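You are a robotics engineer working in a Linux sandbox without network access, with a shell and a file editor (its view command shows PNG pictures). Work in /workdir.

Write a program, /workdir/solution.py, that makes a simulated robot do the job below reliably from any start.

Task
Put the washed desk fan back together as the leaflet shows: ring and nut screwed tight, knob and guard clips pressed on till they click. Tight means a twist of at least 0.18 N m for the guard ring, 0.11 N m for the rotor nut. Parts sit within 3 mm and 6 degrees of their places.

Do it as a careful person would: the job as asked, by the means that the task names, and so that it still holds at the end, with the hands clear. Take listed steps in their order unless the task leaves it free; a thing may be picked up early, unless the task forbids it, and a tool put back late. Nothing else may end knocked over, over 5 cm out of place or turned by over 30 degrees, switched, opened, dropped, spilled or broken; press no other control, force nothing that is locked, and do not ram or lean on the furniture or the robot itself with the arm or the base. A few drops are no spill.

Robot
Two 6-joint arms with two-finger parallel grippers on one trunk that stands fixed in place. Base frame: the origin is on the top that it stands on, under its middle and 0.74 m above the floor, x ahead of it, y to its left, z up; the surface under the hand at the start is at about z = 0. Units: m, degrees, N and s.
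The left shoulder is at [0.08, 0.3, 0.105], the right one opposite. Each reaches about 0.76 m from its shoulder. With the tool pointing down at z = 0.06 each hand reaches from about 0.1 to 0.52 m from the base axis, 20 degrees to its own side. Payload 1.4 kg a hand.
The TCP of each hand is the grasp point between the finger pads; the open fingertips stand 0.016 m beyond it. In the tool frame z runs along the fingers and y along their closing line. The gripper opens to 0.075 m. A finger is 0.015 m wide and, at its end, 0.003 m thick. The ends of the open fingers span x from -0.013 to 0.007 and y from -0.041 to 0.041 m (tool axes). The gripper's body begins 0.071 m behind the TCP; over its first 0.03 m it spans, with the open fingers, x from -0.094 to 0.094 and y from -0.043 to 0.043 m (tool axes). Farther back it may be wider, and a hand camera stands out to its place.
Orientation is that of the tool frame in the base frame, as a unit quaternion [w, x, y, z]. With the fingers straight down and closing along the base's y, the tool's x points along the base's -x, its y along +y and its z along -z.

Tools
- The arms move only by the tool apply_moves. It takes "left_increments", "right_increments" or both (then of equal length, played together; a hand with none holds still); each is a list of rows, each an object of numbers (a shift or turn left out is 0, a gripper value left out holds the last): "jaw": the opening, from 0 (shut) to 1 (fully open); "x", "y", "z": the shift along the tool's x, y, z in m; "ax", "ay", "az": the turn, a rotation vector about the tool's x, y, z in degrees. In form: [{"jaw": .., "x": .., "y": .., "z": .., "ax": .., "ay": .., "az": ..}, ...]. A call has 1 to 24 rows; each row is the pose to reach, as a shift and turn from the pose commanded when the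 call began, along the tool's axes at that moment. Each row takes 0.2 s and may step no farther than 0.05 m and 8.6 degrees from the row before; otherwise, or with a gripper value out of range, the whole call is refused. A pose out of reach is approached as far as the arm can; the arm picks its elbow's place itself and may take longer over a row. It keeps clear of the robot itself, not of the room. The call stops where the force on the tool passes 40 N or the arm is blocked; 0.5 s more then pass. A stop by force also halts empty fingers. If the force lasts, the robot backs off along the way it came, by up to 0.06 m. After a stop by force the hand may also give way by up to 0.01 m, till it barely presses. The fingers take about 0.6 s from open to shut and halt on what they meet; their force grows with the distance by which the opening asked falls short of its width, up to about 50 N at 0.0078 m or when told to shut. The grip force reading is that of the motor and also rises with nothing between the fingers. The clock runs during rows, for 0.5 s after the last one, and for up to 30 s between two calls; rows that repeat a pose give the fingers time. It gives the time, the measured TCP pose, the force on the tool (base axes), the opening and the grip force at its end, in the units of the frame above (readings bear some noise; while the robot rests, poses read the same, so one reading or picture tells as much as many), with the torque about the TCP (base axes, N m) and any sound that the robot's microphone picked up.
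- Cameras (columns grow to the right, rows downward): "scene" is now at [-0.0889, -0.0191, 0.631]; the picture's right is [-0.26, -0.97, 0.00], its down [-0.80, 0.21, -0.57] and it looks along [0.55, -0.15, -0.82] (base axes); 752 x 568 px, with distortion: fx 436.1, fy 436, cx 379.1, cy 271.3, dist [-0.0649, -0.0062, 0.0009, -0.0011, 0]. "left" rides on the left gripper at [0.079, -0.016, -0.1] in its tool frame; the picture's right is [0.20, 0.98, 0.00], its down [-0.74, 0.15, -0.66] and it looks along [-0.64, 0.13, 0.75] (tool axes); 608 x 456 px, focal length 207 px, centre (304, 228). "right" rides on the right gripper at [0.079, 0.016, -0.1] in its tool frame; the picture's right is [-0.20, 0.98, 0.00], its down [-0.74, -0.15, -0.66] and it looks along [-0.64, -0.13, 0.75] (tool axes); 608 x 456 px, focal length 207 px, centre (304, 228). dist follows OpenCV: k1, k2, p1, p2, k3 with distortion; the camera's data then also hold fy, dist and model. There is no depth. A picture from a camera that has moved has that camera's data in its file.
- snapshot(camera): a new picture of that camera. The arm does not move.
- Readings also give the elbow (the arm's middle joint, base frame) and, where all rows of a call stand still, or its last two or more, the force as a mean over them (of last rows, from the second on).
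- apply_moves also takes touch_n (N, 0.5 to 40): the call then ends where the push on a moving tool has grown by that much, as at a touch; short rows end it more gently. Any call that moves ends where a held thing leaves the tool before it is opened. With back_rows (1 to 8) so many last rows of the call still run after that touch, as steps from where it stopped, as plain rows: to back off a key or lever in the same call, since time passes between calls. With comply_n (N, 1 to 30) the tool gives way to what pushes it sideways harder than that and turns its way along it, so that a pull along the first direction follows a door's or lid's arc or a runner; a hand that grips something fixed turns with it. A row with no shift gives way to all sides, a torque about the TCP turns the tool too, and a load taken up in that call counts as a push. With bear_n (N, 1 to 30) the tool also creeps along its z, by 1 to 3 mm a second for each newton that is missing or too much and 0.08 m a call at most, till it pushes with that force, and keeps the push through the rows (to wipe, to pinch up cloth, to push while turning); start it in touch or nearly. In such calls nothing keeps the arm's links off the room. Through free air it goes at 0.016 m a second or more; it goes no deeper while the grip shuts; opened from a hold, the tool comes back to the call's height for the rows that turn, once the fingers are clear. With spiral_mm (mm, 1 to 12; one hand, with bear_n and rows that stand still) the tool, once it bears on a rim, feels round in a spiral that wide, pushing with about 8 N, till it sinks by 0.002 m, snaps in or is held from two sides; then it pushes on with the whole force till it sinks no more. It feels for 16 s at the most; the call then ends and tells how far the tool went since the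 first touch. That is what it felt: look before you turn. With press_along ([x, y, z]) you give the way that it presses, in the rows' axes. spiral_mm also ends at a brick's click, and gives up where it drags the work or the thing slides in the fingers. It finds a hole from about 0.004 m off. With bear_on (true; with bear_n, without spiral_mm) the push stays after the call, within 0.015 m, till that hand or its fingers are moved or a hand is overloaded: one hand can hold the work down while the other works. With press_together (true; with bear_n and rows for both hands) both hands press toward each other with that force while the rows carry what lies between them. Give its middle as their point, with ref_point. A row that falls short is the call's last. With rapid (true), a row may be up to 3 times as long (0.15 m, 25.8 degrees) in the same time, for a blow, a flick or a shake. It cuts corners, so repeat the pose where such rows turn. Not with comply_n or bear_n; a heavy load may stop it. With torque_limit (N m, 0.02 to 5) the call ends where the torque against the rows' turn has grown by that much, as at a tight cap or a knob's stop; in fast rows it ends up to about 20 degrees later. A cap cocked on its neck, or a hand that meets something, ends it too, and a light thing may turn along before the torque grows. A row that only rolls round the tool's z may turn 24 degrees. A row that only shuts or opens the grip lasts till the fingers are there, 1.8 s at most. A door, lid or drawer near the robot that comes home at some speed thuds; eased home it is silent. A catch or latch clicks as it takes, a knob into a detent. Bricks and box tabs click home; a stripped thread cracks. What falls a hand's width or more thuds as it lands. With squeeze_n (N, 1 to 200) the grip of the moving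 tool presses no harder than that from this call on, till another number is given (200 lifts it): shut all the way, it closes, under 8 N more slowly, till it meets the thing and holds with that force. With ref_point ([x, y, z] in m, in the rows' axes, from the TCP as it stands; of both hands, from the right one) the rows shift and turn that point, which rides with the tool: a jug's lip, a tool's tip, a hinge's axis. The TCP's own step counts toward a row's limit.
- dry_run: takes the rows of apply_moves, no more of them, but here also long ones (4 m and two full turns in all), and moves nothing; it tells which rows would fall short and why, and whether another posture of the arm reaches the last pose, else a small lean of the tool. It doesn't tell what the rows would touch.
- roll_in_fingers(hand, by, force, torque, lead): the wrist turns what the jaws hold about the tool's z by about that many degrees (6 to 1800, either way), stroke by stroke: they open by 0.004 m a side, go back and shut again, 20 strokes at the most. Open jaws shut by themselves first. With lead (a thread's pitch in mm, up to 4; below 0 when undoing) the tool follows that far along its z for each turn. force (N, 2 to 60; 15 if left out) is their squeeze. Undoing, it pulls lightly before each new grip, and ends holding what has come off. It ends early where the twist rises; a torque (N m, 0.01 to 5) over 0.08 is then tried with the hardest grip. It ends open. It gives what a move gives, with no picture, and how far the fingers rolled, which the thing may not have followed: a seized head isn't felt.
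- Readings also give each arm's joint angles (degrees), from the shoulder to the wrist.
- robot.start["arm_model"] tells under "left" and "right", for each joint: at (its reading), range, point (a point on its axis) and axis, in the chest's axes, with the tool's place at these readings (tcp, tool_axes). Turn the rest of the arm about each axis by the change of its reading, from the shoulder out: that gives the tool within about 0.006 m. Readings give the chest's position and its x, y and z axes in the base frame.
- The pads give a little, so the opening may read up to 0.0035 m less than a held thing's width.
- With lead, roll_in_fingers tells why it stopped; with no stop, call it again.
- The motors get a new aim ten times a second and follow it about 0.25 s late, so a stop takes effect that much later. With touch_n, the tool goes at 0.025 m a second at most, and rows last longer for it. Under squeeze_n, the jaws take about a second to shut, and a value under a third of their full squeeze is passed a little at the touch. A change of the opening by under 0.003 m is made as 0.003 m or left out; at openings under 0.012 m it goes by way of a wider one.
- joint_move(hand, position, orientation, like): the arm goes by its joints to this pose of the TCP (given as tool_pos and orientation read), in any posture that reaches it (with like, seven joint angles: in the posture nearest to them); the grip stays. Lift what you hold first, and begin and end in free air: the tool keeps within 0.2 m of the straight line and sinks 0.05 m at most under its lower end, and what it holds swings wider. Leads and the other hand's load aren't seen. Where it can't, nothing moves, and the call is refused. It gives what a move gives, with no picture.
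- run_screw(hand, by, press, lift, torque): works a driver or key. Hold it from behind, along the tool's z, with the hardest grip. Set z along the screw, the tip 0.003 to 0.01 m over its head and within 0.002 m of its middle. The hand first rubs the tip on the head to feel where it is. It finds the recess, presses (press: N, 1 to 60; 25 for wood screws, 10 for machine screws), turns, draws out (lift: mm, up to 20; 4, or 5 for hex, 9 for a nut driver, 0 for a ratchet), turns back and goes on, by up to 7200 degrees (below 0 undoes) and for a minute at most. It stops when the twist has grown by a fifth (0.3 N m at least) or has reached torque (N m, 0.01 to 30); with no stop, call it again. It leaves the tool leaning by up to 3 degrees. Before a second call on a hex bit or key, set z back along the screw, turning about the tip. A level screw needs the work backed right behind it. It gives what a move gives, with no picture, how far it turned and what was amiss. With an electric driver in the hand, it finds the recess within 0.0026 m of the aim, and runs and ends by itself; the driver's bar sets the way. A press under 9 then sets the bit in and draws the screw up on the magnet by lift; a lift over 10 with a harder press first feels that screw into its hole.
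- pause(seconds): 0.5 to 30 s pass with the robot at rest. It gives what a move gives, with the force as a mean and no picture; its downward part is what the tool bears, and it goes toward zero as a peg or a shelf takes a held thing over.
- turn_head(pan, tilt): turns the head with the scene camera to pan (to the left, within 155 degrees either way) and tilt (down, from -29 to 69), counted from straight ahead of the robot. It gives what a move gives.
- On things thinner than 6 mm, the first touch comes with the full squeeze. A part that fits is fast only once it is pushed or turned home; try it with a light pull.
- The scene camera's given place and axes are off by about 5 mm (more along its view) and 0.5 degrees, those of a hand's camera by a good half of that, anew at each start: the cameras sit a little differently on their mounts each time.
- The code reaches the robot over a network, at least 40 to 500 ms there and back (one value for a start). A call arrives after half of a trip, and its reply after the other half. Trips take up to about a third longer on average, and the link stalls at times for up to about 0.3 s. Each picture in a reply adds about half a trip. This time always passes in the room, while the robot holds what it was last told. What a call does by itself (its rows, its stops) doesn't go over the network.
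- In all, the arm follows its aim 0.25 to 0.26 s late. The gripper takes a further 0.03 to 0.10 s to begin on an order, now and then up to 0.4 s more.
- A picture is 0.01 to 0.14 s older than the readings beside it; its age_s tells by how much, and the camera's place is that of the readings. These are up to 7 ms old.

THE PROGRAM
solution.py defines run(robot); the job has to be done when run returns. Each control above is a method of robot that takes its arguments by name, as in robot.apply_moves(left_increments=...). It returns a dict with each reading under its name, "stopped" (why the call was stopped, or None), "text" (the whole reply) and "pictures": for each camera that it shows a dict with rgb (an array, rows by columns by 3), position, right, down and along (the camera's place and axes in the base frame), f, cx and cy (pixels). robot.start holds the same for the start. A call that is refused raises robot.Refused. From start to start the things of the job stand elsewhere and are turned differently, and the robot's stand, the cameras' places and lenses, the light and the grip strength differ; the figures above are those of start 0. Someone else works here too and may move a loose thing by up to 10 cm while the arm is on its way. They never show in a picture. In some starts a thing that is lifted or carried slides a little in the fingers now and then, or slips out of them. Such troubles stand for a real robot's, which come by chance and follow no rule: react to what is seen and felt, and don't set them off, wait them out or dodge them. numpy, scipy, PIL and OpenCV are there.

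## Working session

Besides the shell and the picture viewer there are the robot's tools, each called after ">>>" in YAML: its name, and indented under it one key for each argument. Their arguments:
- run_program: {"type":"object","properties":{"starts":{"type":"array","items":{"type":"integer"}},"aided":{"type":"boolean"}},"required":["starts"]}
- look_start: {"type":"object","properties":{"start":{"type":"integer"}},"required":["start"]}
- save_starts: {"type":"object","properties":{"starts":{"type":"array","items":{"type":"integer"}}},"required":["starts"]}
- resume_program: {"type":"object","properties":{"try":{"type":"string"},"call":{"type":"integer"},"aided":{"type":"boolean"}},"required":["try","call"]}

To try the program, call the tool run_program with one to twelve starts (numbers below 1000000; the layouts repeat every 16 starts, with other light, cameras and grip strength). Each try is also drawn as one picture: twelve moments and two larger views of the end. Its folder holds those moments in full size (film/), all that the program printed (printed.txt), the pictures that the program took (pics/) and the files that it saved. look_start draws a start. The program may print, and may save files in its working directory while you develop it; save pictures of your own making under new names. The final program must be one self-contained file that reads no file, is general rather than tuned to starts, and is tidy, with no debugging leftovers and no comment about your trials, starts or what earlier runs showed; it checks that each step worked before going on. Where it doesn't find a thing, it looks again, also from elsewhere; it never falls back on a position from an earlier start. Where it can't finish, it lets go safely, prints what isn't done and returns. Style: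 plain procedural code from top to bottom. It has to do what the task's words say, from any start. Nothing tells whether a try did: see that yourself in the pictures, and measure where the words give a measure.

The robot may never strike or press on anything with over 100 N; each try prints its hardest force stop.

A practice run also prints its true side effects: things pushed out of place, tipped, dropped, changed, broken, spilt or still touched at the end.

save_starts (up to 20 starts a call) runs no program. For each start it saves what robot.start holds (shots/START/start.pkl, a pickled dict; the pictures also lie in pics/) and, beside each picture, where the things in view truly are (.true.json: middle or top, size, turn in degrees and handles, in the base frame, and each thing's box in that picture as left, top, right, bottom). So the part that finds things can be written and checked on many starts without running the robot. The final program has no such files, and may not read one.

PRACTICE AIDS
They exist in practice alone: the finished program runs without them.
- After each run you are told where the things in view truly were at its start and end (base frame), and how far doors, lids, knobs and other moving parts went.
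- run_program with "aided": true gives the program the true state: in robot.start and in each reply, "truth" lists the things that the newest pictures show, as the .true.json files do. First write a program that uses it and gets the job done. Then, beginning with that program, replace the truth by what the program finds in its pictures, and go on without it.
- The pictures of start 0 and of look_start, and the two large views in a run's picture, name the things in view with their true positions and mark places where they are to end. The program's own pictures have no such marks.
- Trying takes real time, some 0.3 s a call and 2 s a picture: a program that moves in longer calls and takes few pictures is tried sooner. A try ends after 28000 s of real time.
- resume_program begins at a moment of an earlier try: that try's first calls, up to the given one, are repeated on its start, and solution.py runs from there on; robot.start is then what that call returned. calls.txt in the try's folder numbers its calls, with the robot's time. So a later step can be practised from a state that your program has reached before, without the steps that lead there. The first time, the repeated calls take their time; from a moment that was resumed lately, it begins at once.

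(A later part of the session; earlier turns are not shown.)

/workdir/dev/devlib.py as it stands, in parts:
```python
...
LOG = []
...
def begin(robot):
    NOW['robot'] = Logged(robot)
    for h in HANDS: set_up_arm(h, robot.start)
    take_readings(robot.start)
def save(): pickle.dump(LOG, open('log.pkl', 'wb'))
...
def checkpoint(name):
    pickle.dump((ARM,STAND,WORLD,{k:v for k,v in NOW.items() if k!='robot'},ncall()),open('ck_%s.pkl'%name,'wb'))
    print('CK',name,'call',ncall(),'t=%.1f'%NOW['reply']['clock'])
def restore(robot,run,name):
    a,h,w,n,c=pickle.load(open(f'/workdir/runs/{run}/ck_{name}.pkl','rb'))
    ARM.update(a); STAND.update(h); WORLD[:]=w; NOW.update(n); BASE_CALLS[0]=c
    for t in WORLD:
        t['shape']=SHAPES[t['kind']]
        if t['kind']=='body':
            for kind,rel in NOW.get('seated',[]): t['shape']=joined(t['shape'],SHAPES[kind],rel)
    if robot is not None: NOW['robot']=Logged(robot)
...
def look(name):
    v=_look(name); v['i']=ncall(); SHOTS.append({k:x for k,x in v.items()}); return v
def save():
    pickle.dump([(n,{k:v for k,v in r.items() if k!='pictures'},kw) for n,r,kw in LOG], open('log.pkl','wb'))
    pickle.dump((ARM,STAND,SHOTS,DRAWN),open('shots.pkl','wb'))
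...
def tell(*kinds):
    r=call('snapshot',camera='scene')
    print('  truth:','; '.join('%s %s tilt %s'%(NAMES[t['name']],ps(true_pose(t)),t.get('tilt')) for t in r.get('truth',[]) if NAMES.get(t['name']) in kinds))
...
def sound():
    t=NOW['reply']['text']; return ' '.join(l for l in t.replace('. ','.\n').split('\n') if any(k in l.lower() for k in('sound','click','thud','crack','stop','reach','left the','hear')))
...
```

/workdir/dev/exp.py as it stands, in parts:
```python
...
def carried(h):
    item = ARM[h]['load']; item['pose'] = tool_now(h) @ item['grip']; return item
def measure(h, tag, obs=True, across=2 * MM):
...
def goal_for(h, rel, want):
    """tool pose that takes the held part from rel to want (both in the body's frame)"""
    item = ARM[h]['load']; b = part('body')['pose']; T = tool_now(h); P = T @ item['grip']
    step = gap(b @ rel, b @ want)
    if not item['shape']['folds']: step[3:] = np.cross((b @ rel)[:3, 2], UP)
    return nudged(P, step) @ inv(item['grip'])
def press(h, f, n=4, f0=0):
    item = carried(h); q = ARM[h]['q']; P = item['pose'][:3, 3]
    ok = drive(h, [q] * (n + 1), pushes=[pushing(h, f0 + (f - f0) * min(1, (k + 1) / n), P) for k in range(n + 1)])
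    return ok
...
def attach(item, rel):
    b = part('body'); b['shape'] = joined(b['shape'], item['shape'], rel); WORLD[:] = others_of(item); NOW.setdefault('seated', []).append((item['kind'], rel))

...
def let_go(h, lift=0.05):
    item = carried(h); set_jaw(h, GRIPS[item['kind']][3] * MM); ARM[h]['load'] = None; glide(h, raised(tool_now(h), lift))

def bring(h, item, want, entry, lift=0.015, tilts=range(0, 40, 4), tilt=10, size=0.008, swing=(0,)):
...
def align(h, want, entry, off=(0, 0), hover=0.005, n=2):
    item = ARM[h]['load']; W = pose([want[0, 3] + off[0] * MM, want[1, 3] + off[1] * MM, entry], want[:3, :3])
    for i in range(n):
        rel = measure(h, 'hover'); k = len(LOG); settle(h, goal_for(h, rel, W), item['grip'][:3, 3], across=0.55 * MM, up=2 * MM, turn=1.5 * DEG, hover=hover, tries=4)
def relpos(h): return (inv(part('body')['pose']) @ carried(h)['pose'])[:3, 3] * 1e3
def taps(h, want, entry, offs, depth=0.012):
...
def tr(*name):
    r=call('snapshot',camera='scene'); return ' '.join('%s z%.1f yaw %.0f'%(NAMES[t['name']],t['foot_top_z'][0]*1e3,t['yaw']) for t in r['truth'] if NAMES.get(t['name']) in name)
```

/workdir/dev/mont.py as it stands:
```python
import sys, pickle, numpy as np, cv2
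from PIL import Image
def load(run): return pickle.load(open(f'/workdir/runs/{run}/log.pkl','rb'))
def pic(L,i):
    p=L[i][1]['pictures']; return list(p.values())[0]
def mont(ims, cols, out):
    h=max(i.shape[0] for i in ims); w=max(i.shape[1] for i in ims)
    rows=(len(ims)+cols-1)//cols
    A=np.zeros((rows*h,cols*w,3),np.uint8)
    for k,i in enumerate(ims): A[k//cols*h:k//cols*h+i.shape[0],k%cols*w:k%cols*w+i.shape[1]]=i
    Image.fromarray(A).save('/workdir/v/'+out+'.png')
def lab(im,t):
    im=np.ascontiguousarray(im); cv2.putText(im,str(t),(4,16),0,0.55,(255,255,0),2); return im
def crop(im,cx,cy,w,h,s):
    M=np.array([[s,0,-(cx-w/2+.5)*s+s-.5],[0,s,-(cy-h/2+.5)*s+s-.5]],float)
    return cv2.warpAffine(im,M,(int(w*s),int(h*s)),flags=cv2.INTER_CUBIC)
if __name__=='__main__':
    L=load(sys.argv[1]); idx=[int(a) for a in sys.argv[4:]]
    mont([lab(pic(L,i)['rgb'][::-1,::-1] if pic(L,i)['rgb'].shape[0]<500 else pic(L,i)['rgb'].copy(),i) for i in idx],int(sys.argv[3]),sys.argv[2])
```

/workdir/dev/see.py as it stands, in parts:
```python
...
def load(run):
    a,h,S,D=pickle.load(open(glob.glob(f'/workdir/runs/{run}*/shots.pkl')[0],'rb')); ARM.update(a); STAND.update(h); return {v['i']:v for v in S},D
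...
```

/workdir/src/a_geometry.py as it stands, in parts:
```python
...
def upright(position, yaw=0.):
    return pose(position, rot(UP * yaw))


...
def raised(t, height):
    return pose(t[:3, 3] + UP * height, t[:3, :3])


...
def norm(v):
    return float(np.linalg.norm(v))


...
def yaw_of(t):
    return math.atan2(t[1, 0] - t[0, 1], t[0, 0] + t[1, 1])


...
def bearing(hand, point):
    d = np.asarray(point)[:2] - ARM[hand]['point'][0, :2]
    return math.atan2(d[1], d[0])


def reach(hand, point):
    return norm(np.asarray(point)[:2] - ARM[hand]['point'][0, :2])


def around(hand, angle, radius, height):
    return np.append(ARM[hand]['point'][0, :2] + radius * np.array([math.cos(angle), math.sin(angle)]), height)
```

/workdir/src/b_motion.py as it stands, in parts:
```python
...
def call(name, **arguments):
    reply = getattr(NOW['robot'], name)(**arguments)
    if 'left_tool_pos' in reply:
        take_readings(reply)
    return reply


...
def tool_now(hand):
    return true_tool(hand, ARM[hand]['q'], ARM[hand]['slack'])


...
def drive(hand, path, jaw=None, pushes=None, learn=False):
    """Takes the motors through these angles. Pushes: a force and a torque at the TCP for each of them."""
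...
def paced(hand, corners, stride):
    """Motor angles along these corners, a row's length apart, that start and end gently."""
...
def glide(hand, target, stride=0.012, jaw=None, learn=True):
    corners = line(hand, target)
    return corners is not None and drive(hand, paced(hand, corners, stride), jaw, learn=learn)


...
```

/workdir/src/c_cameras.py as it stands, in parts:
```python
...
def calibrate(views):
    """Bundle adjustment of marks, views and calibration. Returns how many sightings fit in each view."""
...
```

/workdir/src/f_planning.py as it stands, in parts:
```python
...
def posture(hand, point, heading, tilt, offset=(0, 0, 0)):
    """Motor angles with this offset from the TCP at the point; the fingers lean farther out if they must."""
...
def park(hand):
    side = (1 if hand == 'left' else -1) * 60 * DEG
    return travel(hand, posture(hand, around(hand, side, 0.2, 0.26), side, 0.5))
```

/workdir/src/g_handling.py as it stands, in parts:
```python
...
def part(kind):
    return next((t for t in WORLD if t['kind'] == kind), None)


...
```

>>> resume_program:
  try: "027_start3"
  call: 587
  aided: true

```text
start 3: the program ran to its end; ended at 1142 s after 100 calls; force stops 0; side effects: df front is still touched; picture: runs/028_start3/film.png
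truly, at the start (base frame, m): desk fan body middle [0.422, -0.052, 0.084], turned -90.0 degrees; rear guard middle [0.376, 0.378, 0.036], turned -179.0 degrees; fan rotor middle [0.304, -0.279, 0.02], turned -55.0 degrees; front guard middle [0.447, -0.432, 0.029], turned -90.0 degrees; speed knob middle [0.245, 0.217, 0.013], turned -8.0 degrees; guard ring middle [0.475, 0.165, 0.011], turned -90.0 degrees; rotor nut middle [0.407, 0.185, 0.015], turned -52.0 degrees; guard clip middle [0.202, 0.264, 0.007], turned 85.0 degrees; guard clip middle [0.329, 0.165, 0.013], turned 155.0 degrees; guard clip middle [0.464, -0.311, 0.013], turned 121.0 degrees; guard clip middle [0.327, -0.431, 0.013], turned -129.0 degrees; left fan tray middle [0.385, 0.275, 0.006], turned -90.0 degrees; right fan tray middle [0.385, -0.365, 0.006], turned -90.0 degrees; daisy t-shirt middle [0.332, 0.587, 0.044], its own corners (two of the hem, then the upper outer ends) [[0.34, 0.493, 0.003], [0.314, 0.597, 0.002], [0.461, 0.506, 0.012], [0.273, 0.518, 0.001]], the middle of its top edge [0.364, 0.697, 0.005], 12% lying open; desk fan leaflet middle [0.647, -0.045, 0.133], turned -90.0 degrees
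truly, at the end (base frame, m): desk fan body middle [0.235, -0.002, 0.084], turned -100.0 degrees; rear guard middle [0.269, -0.008, 0.136], turned 81.0 degrees; fan rotor middle [0.269, -0.008, 0.141], turned -14.0 degrees; front guard middle [0.268, -0.007, 0.196], turned -10.0 degrees; speed knob middle [0.158, 0.013, 0.03], turned -71.0 degrees; guard ring middle [0.269, -0.008, 0.115], turned -140.0 degrees; rotor nut middle [0.269, -0.008, 0.166], turned -96.0 degrees; guard clip middle [0.202, 0.264, 0.007], turned 85.0 degrees; guard clip middle [0.329, 0.165, 0.013], turned 155.0 degrees; guard clip middle [0.464, -0.311, 0.013], turned 121.0 degrees; guard clip middle [0.327, -0.431, 0.013], turned -129.0 degrees; left fan tray middle [0.385, 0.275, 0.006], turned -90.0 degrees; desk fan leaflet middle [0.647, -0.045, 0.133], turned -90.0 degrees; right fan tray middle [0.385, -0.365, 0.006], turned -90.0 degrees
[('knob', '(112.5 0.0 22.0 | -0.0 0.0 0.0)'), ('rear guard', '(0.0 0.0 105.0 | -0.0 0.0 -88.5)'), ('ring', '(0.0 0.0 109.0 | -0.0 0.0 0.0)'), ('rotor', '(0.0 0.0 126.0 | -0.0 0.0 -180.0)'), ('nut', '(0.0 0.0 156.0 | -0.0 0.0 0.0)')]
 fit body d1 body (266.9 -6.2 0.2 | 0.0 0.1 169.8) f0.80 n2038
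  truth: body (268.5 -7.9 0.0 | -0.0 0.0 170.0) tilt 0; rear guard (269.0 -8.0 105.0 | -0.0 0.0 81.0) tilt 0
 fit look d3 front guard (446.8 -431.1 5.8 | -0.2 -0.1 -89.9) f0.91 n1607
 choose front guard score 1.16 tilt 28 rel -1 7 ease 1.00 1.00
 fit above d4 front guard (447.2 -430.3 6.2 | -0.2 -0.1 -89.8) f0.79 n790
 take (True, True, True) gap 42.5 57.7 grip err [ 1.78 -0.21 -0.22]
True True
 meas hover d6 rel (-1.1 0.5 186.2 | 0.6 0.1 -179.0) f 0.63 0.55 n 1205 dgrip [-0.54  0.47  0.03] sd [0.05 0.05 0.06] sway [array([ 0.2, -0.2,  0. ])]
 meas hover d8 rel (1.8 1.0 172.0 | -0.5 -0.3 -178.3) f 0.64 0.48 n 1137 dgrip [0.   0.01 0.04] sd [0.05 0.05 0.06] sway [array([ 0.8, -0.3, -0.4])]
 meas hover d10 rel (1.0 1.3 171.5 | -0.4 -0.1 -177.7) f 0.64 0.47 n 1141 dgrip [ 0.01  0.   -0.02] sd [0.05 0.05 0.06] sway [array([ 1. , -0.5, -0.4])]
CK front_hover call 621 t=1057.0
  truth: body (268.5 -7.9 0.0 | -0.0 0.0 170.0) tilt 0; rear guard (269.0 -8.0 105.0 | -0.0 0.0 81.0) tilt 0; front guard (267.0 -9.0 170.0 | -0.0 0.0 -8.0) tilt 1
off (0, 0) 4 at [-0.48 -0.13] -> [-0.28 -0.82] z 157.4 yaw -177.5 [-0.2, -0.4, 0.3] 
off (1.5, 0) 2 at [1.74 0.02] -> [ 0.06 -0.96] z 157.3 yaw -178.3 [-1.0, -1.9, 0.0] 
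off (-1.5, 0) 4 at [-1.84 -0.13] -> [-1.81 -0.72] z 156.9 yaw -177.7 [-0.7, -0.1, 2.0] 
off (0, 1.5) 1 at [-0.38  1.31] -> [-0.91 -0.76] z 156.5 yaw -177.5 [-0.4, -0.7, 0.5] 
off (0, -1.5) 4 at [ 0.34 -1.24] -> [-1.17 -3.23] z 165.0 yaw -178.1 [-2.8, -3.3, 1.7] 
off (2.5, 0) 4 at [ 2.19 -0.33] -> [-3.57 -6.6 ] z 166.4 yaw -179.6 [-1.5, -1.0, 3.8] 
off (0, 2.5) 4 at [-0.35  2.67] -> [-0.89 -0.17] z 158.7 yaw -177.2 [-0.4, 1.0, 1.3] 
off (-2.5, 0) 2 at [-2.06  1.03] -> [-0.99 -0.72] z 156.4 yaw -177.6 [-1.5, -1.7, -0.8] 
off (0, -2.5) 4 at [-0.04 -2.97] -> [-0.15 -3.34] z 165.3 yaw -177.4 [-3.7, -2.8, 0.5]
```

```bash
cd /workdir; cat > solution.py <<'E'
import sys
sys.path.insert(0, '/workdir/dev')
from exp import *
def run(robot):
    restore(robot, '028_start3', 'front_hover')
    b = part('body'); h = 'right'; r = part('front guard'); gy = yaw_of(dict(NOW['seated'])['rear guard'])
    want = upright([0, 0, 0.153], gy - math.pi / 2)
    align(h, want, 0.167, n=1); dip(h, r['grip'][:3, 3], 0.014); print(relpos(h))
    rel = inv(b['pose']) @ carried(h)['pose']
    print(glide(h, goal_for(h, rel, raised(want, -0.003)), stride=0.006, learn=False), relpos(h), NOW['reply'][h + '_ft_force'], sound(), tr('front guard', 'body'))
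    let_go(h, 0.04); print(tr('front guard')); attach(r, want); park(h); park('left'); checkpoint('front_on')
    clips = [t for t in WORLD if t['kind'] == 'clip' and t['pose'][1, 3] < 0]
    pins = [upright([*(rot(UP * gy)[:2, :2] @ p * MM), 0.157]) for p in PINS]
    pins = sorted(pins, key=lambda p: (b['pose'] @ p)[1, 3])[:2]
    r = clips[0]
    want = bring(h, r, pins[0], 0.167, lift=0.015, tilt=16, size=0.008)
    align(h, want, 0.167); measure(h, 'hover'); checkpoint('clip_hover'); tell('clip')
    taps(h, want, 0.167, [(0, 0), (1.5, 0), (-1.5, 0), (0, 1.5), (0, -1.5), (2.5, 0), (0, 2.5), (-2.5, 0), (0, -2.5)])
    align(h, want, 0.167, n=1); dip(h, r['grip'][:3, 3], 0.016); print(relpos(h)); f0 = 4
    for f in range(8, 32, 3):
        press(h, f, 2, f0); f0 = f; print(f, relpos(h), NOW['reply'][h + '_ft_force'], sound(), tr('clip', 'body'))
        if 'snap' in sound() or 'click' in sound(): break
    let_go(h, 0.04); tell('clip', 'body', 'front guard')
    save()
E
```

```text
(no output)
```

>>> resume_program:
  try: "028_start3"
  call: 621
  aided: true

```text
start 3: the program ran to its end; ended at 1211 s after 113 calls; force stops 1, the hardest at 44 N; side effects: none; picture: runs/029_start3/film.png
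truly, at the start (base frame, m): desk fan body middle [0.422, -0.052, 0.084], turned -90.0 degrees; rear guard middle [0.376, 0.378, 0.036], turned -179.0 degrees; fan rotor middle [0.304, -0.279, 0.02], turned -55.0 degrees; front guard middle [0.447, -0.432, 0.029], turned -90.0 degrees; speed knob middle [0.245, 0.217, 0.013], turned -8.0 degrees; guard ring middle [0.475, 0.165, 0.011], turned -90.0 degrees; rotor nut middle [0.407, 0.185, 0.015], turned -52.0 degrees; guard clip middle [0.202, 0.264, 0.007], turned 85.0 degrees; guard clip middle [0.329, 0.165, 0.013], turned 155.0 degrees; guard clip middle [0.464, -0.311, 0.013], turned 121.0 degrees; guard clip middle [0.327, -0.431, 0.013], turned -129.0 degrees; left fan tray middle [0.385, 0.275, 0.006], turned -90.0 degrees; right fan tray middle [0.385, -0.365, 0.006], turned -90.0 degrees; daisy t-shirt middle [0.332, 0.587, 0.044], its own corners (two of the hem, then the upper outer ends) [[0.34, 0.493, 0.003], [0.314, 0.597, 0.002], [0.461, 0.506, 0.012], [0.273, 0.518, 0.001]], the middle of its top edge [0.364, 0.697, 0.005], 12% lying open; desk fan leaflet middle [0.647, -0.045, 0.133], turned -90.0 degrees
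truly, at the end (base frame, m): desk fan body middle [0.235, -0.002, 0.084], turned -100.0 degrees; rear guard middle [0.269, -0.008, 0.136], turned 81.0 degrees; fan rotor middle [0.269, -0.008, 0.141], turned -15.0 degrees; front guard middle [0.269, -0.007, 0.177], turned -9.0 degrees; speed knob middle [0.158, 0.012, 0.03], turned -71.0 degrees; guard ring middle [0.269, -0.008, 0.115], turned -140.0 degrees; rotor nut middle [0.269, -0.008, 0.166], turned -96.0 degrees; guard clip middle [0.202, 0.264, 0.007], turned 85.0 degrees; guard clip middle [0.329, 0.165, 0.013], turned 155.0 degrees; guard clip middle [0.328, -0.089, 0.165], turned -150.0 degrees; guard clip middle [0.327, -0.431, 0.013], turned -129.0 degrees; right fan tray middle [0.385, -0.365, 0.006], turned -90.0 degrees; desk fan leaflet middle [0.647, -0.045, 0.133], turned -90.0 degrees; left fan tray middle [0.385, 0.275, 0.006], turned -90.0 degrees
 (-72.5 70.9 178.7 | -0.2 -0.5 38.5) f 0.74 0.60 n 30 dgrip [-0.39  0.    0.24] sd [0.36 0.86 0.36] sway [array([ 0.4, -2.7,  0.1])]
 meas hover d8 rel (-72.9 70.5 172.7 | -1.5 0.5 37.6) f 0.87 0.57 n 30 dgrip [-0.11  0.    0.06] sd [0.32 0.73 0.31] sway [array([-0.1, -2.5,  1.1])]
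 meas hover d10 rel (-72.3 70.6 172.8 | -1.7 0.1 37.1) f 0.86 0.57 n 30 dgrip [ 0.05  0.07 -0.15] sd [0.32 0.74 0.31] sway [array([-0.8, -2.2,  0.9])]
CK clip_hover call 658 t=1118.7
  truth: clip (202.0 264.0 -3.0 | -0.0 0.0 85.0) tilt 87; clip (329.0 165.0 5.0 | -0.0 0.0 155.0) tilt 0; clip (327.0 -90.0 172.0 | -0.0 0.0 -150.0) tilt 1; clip (327.0 -431.0 5.0 | -0.0 0.0 -129.0) tilt 0
off (0, 0) 0 at [-0.13 -0.1 ] -> [-0.87 -0.96] z 158.4 yaw -322.9 [-3.4, -1.6, 0.9] 
off (1.5, 0) 4 at [2.11 0.63] -> [-0.53 -0.75] z 159.1 yaw -322.8 [-1.1, -0.4, 1.7] 
off (-1.5, 0) 4 at [-2.88 -0.56] -> [-4.76 -2.61] z 166.5 yaw -322.7 [-3.0, -2.2, 4.3] 
off (0, 1.5) 4 at [-0.7  1.7] -> [-1.6  -0.23] z 158.8 yaw -324.2 [-3.9, -0.7, 1.5] 
off (0, -1.5) 4 at [ 0.17 -2.17] -> [-0.2  -3.92] z 166.7 yaw -323.3 [-3.0, -1.2, 4.4] 
off (2.5, 0) 2 at [1.95 1.9 ] -> [-0.64  0.43] z 159.3 yaw -323.5 [-3.0, -1.1, 0.0] 
off (0, 2.5) 1 at [0.12 1.93] -> [-1.31  0.92] z 159.1 yaw -323.5 [-1.6, -2.1, 1.3] 
off (-2.5, 0) 1 at [-2.19 -0.46] -> [-2.84 -1.58] z 166.9 yaw -323.3 [-2.7, -1.9, 3.1] 
off (0, -2.5) 1 at [-0.24 -1.52] -> [-1.01 -2.49] z 167.1 yaw -322.7 [-3.4, -1.2, 3.7] 
 meas hover d30 rel (-75.1 67.8 172.8 | -1.5 0.6 37.5) f 0.81 0.55 n 32 dgrip [ 0.33  0.14 -0.53] sd [0.29 0.99 0.36] sway [array([-1.8, -1.8,  0.4])]
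[-74.04  69.49 165.91]
8 [-73.88  73.14 159.07] [-2.3, 0.1, 2.5]  body z0.0 yaw -100 clip z-3.0 yaw 85 clip z5.0 yaw 155 clip z158.0 yaw -150 clip z5.0 yaw -129
11 [-74.29  73.45 157.96] [-0.6, -0.1, 9.2]  body z0.0 yaw -100 clip z-3.0 yaw 85 clip z5.0 yaw 155 clip z158.0 yaw -150 clip z5.0 yaw -129
14 [-74.09  73.94 157.27] [1.0, 0.7, 14.0]  body z0.0 yaw -100 clip z-3.0 yaw 85 clip z5.0 yaw 155 clip z157.0 yaw -150 clip z5.0 yaw -129
17 [-73.93  74.08 156.57] [-2.3, -0.3, 14.4] heard: snap body z0.0 yaw -100 clip z-3.0 yaw 85 clip z5.0 yaw 155 clip z157.0 yaw -150 clip z5.0 yaw -129
  truth: body (268.5 -7.9 0.0 | -0.0 0.0 170.0) tilt 0; front guard (269.0 -7.0 153.0 | -0.0 0.0 -9.0) tilt 0; clip (202.0 264.0 -3.0 | -0.0 0.0 85.0) tilt 87; clip (329.0 165.0 5.0 | -0.0 0.0 155.0) tilt 0; clip (328.0 -89.0 157.0 | -0.0 0.0 -150.0) tilt 0; clip (327.0 -431.0 5.0 | -0.0 0.0 -129.0) tilt 0
```

```bash
cd /workdir; cut -c1-260 runs/029_start3/printed.txt
```

```text
 meas hover d1 rel (1.0 1.2 171.6 | -0.3 -0.1 -177.5) f 0.64 0.49 n 1138 dgrip [ 0.01  0.01 -0.01] sd [0.05 0.05 0.06] sway [array([ 0.9, -0.7, -0.4])]
[ -0.04  -0.55 156.59]
True [ -0.24  -1.37 153.36] [2.3, 0.9, 2.6]  body z0.0 yaw -100 front guard z153.0 yaw -9
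front guard z153.0 yaw -9
CK front_on call 632 t=1077.0
 fit look d3 clip (463.0 -309.2 6.0 | 0.1 0.3 118.8) f0.95 n82
 choose clip score 0.10 tilt 36 rel 0 51 ease 1.00 0.11
 fit above d4 clip (463.0 -308.6 6.1 | 0.1 0.2 118.8) f0.95 n44
 take (True, True, True) gap 13.0 56.3 grip err [ 0.7   0.3  -0.09]
True True
 meas hover d6 rel (-72.5 70.9 178.7 | -0.2 -0.5 38.5) f 0.74 0.60 n 30 dgrip [-0.39  0.    0.24] sd [0.36 0.86 0.36] sway [array([ 0.4, -2.7,  0.1])]
 meas hover d8 rel (-72.9 70.5 172.7 | -1.5 0.5 37.6) f 0.87 0.57 n 30 dgrip [-0.11  0.    0.06] sd [0.32 0.73 0.31] sway [array([-0.1, -2.5,  1.1])]
 meas hover d10 rel (-72.3 70.6 172.8 | -1.7 0.1 37.1) f 0.86 0.57 n 30 dgrip [ 0.05  0.07 -0.15] sd [0.32 0.74 0.31] sway [array([-0.8, -2.2,  0.9])]
CK clip_hover call 658 t=1118.7
  truth: clip (202.0 264.0 -3.0 | -0.0 0.0 85.0) tilt 87; clip (329.0 165.0 5.0 | -0.0 0.0 155.0) tilt 0; clip (327.0 -90.0 172.0 | -0.0 0.0 -150.0) tilt 1; clip (327.0 -431.0 5.0 | -0.0 0.0 -129.0) tilt 0
off (0, 0) 0 at [-0.13 -0.1 ] -> [-0.87 -0.96] z 158.4 yaw -322.9 [-3.4, -1.6, 0.9] 
off (1.5, 0) 4 at [2.11 0.63] -> [-0.53 -0.75] z 159.1 yaw -322.8 [-1.1, -0.4, 1.7] 
off (-1.5, 0) 4 at [-2.88 -0.56] -> [-4.76 -2.61] z 166.5 yaw -322.7 [-3.0, -2.2, 4.3] 
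off (0, 1.5) 4 at [-0.7  1.7] -> [-1.6  -0.23] z 158.8 yaw -324.2 [-3.9, -0.7, 1.5] 
off (0, -1.5) 4 at [ 0.17 -2.17] -> [-0.2  -3.92] z 166.7 yaw -323.3 [-3.0, -1.2, 4.4] 
off (2.5, 0) 2 at [1.95 1.9 ] -> [-0.64  0.43] z 159.3 yaw -323.5 [-3.0, -1.1, 0.0] 
off (0, 2.5) 1 at [0.12 1.93] -> [-1.31  0.92] z 159.1 yaw -323.5 [-1.6, -2.1, 1.3] 
off (-2.5, 0) 1 at [-2.19 -0.46] -> [-2.84 -1.58] z 166.9 yaw -323.3 [-2.7, -1.9, 3.1] 
off (0, -2.5) 1 at [-0.24 -1.52] -> [-1.01 -2.49] z 167.1 yaw -322.7 [-3.4, -1.2, 3.7] 
 meas hover d30 rel (-75.1 67.8 172.8 | -1.5 0.6 37.5) f 0.81 0.55 n 32 dgrip [ 0.33  0.14 -0.53] sd [0.29 0.99 0.36] sway [array([-1.8, -1.8,  0.4])]
[-74.04  69.49 165.91]
8 [-73.88  73.14 159.07] [-2.3, 0.1, 2.5]  body z0.0 yaw -100 clip z-3.0 yaw 85 clip z5.0 yaw 155 clip z158.0 yaw -150 clip z5.0 yaw -129
11 [-74.29  73.45 157.96] [-0.6, -0.1, 9.2]  body z0.0 yaw -100 clip z-3.0 yaw 85 clip z5.0 yaw 155 clip z158.0 yaw -150 clip z5.0 yaw -129
14 [-74.09  73.94 157.27] [1.0, 0.7, 14.0]  body z0.0 yaw -100 clip z-3.0 yaw 85 clip z5.0 yaw 155 clip z157.0 yaw -150 clip z5.0 yaw -129
17 [-73.93  74.08 156.57] [-2.3, -0.3, 14.4] heard: snap body z0.0 yaw -100 clip z-3.0 yaw 85 clip z5.0 yaw 155 clip z157.0 yaw -150 clip z5.0 yaw -129
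  truth: body (268.5 -7.9 0.0 | -0.0 0.0 170.0) tilt 0; front guard (269.0 -7.0 153.0 | -0.0 0.0 -9.0) tilt 0; clip (202.0 264.0 -3.0 | -0.0 0.0 85.0) tilt 87; clip (329.0 165.0 5.0 | -0.0 0.0 155.0) tilt 0; clip (328.0 -89.0 157.0 | -0.0 0.0 -150.0) tilt 0; c
```

```bash
cd /workdir; python - <<'E'
import pickle
L=pickle.load(open('runs/029_start3/log.pkl','rb'))
for i,(n,r,kw) in enumerate(L):
    if r.get('stopped'): print(i,n,r['text'][:900], list(kw), len(list(kw.values())[0]))
E
python dev/see.py 029 3 420 d9 d10 r10 $(python - <<'E'
import pickle
a,h,S,D=pickle.load(open('/workdir/runs/029_start3/shots.pkl','rb'))
print(D[9][0]['i'],D[10][0]['i'])
E
)
```

```text
111 apply_moves clock: 1208.8
left_tool_pos: [0.2207, -0.0612, 0.27]
left_orientation: [0.464, 0.254, 0.833, -0.16]
left_ft_force: [-0.9, -0.7, 0.5]
left_mean force: [-0.19, 0.4, 0.62]
left_wrist_torque: [0.0, 0.01, -0.02]
left_finger_gap: 0.0434
left_grip_force: 0.0
left_joint angles: [77.4, -4.9, 0.0, 92.1, 41.6, 124.5, 26.6]
left_elbow: [0.0592, 0.303, 0.368]
right_tool_pos: [0.3298, -0.1025, 0.161]
right_orientation: [0.162, -0.673, 0.687, 0.221]
right_ft_force: [-3.1, -2.0, -3.8]
right_mean force: [-1.32, -1.34, 13.79]
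right_wrist_torque: [0.06, -0.06, 0.03]
right_finger_gap: 0.0282
right_grip_force: 0.0
right_joint angles: [27.6, 7.7, 0.0, 89.0, 71.7, 60.2, -58.2]
right_elbow: [0.1093, -0.2741, 0.367]
right joints allow a turn about the tool's z of: [190.0, -60.0]
chest position: [-0.0001, -0.0, 0.1049]
chest axes: [[1.0, 0.0, 0.0], [0.0, 1.0, 0.0], [0.0, 0.0, 1.0]]
head pan, tilt: [0.1, 58.0]
sto ['right_increments'] 2
```

View /workdir/v/a.png

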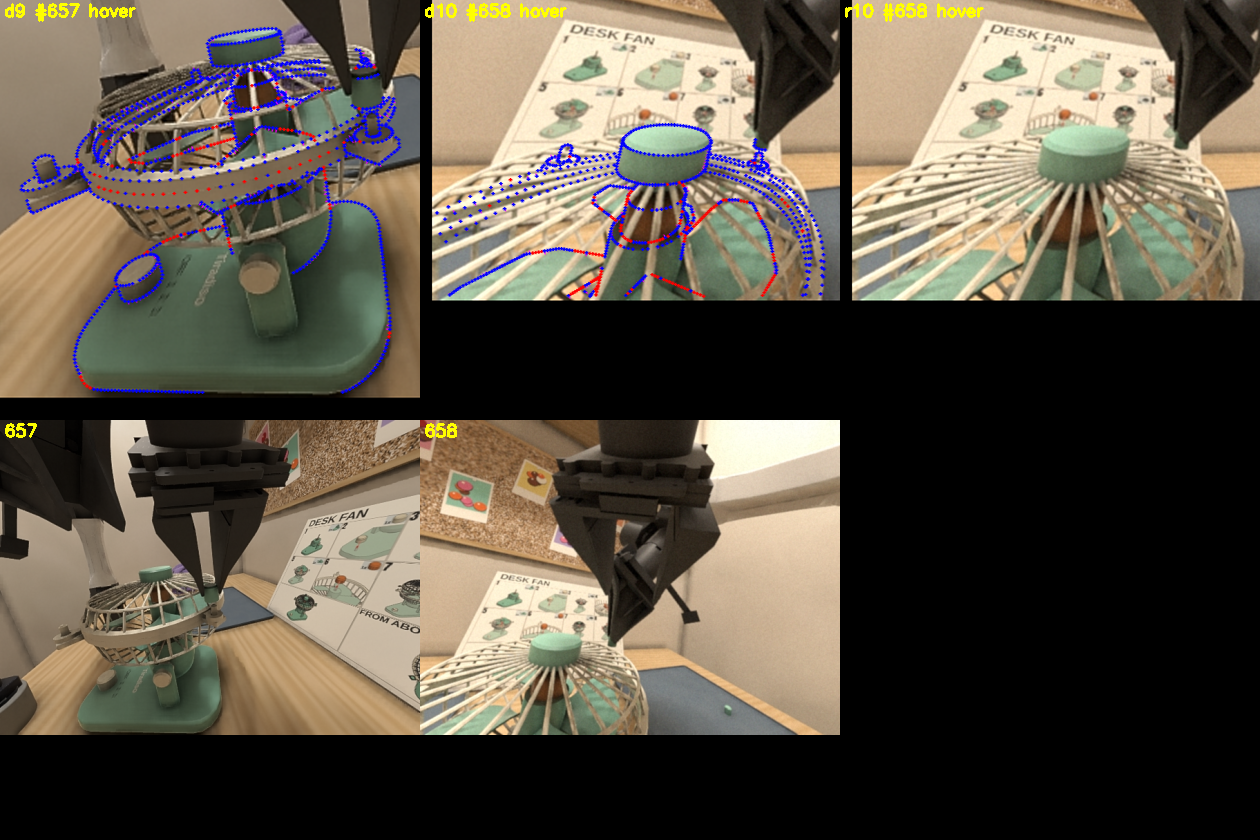

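```bash
cd /workdir; cat > solution.py <<'E'
import sys
sys.path.insert(0, '/workdir/dev')
from exp import *
def run(robot):
    begin(robot); views=[]
    for h in HANDS:
        p=tool_now(h)[:3,3]; q=posture(h,around(h,bearing(h,p),min(reach(h,p),0.42),0.25),bearing(h,p),0.3)
        drive(h,paced(h,[ARM[h]['q'],q],0.035))
    for h, s in (('left', -1), ('right', 1)):
        for az, r, z, yaw, tilt in ((0, .28, .27, 0, 30), (0, .42, .26, 35, 35), (-10, .33, .32, 45, 50), (20, .45, .30, 0, 55), (20, .30, .25, -45, 35), (40, .42, .27, -40, 40), (40, .27, .31, -10, 45), (10, .25, .26, 25, 25),(-75,.2,.26,0,30)):
            q=posture(h, around(h, s * az * DEG, r, z), s*(az+yaw) * DEG, tilt * DEG)
            if not drive(h,paced(h,[ARM[h]['q'],q],0.035),learn=True): print('stop', h, az, sound())
            if az>-70: views.append(look(h))
    for pan in (35, -35, 0):
        call('turn_head', pan=pan, tilt=58); views.append(look('scene'))
    t0=time.time(); n=calibrate(views); print(n.astype(int), '%.1f'%(time.time()-t0))
    T=[]
    for x in LOG[-6:]:
        for t in x[1].get('truth', []):
            if not any(u['name']==t['name'] and norm(np.array(u['centre'])-t['centre'])<0.005 for u in T): T.append(t)
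    pickle.dump((ARM,STAND,{k:v for k,v in NOW.items() if k!='robot'},[{k:x for k,x in v.items() if k not in('marks','looks','matches')} for v in views],n,T),open('survey.pkl','wb'))
E
```

```text
(no output)
```

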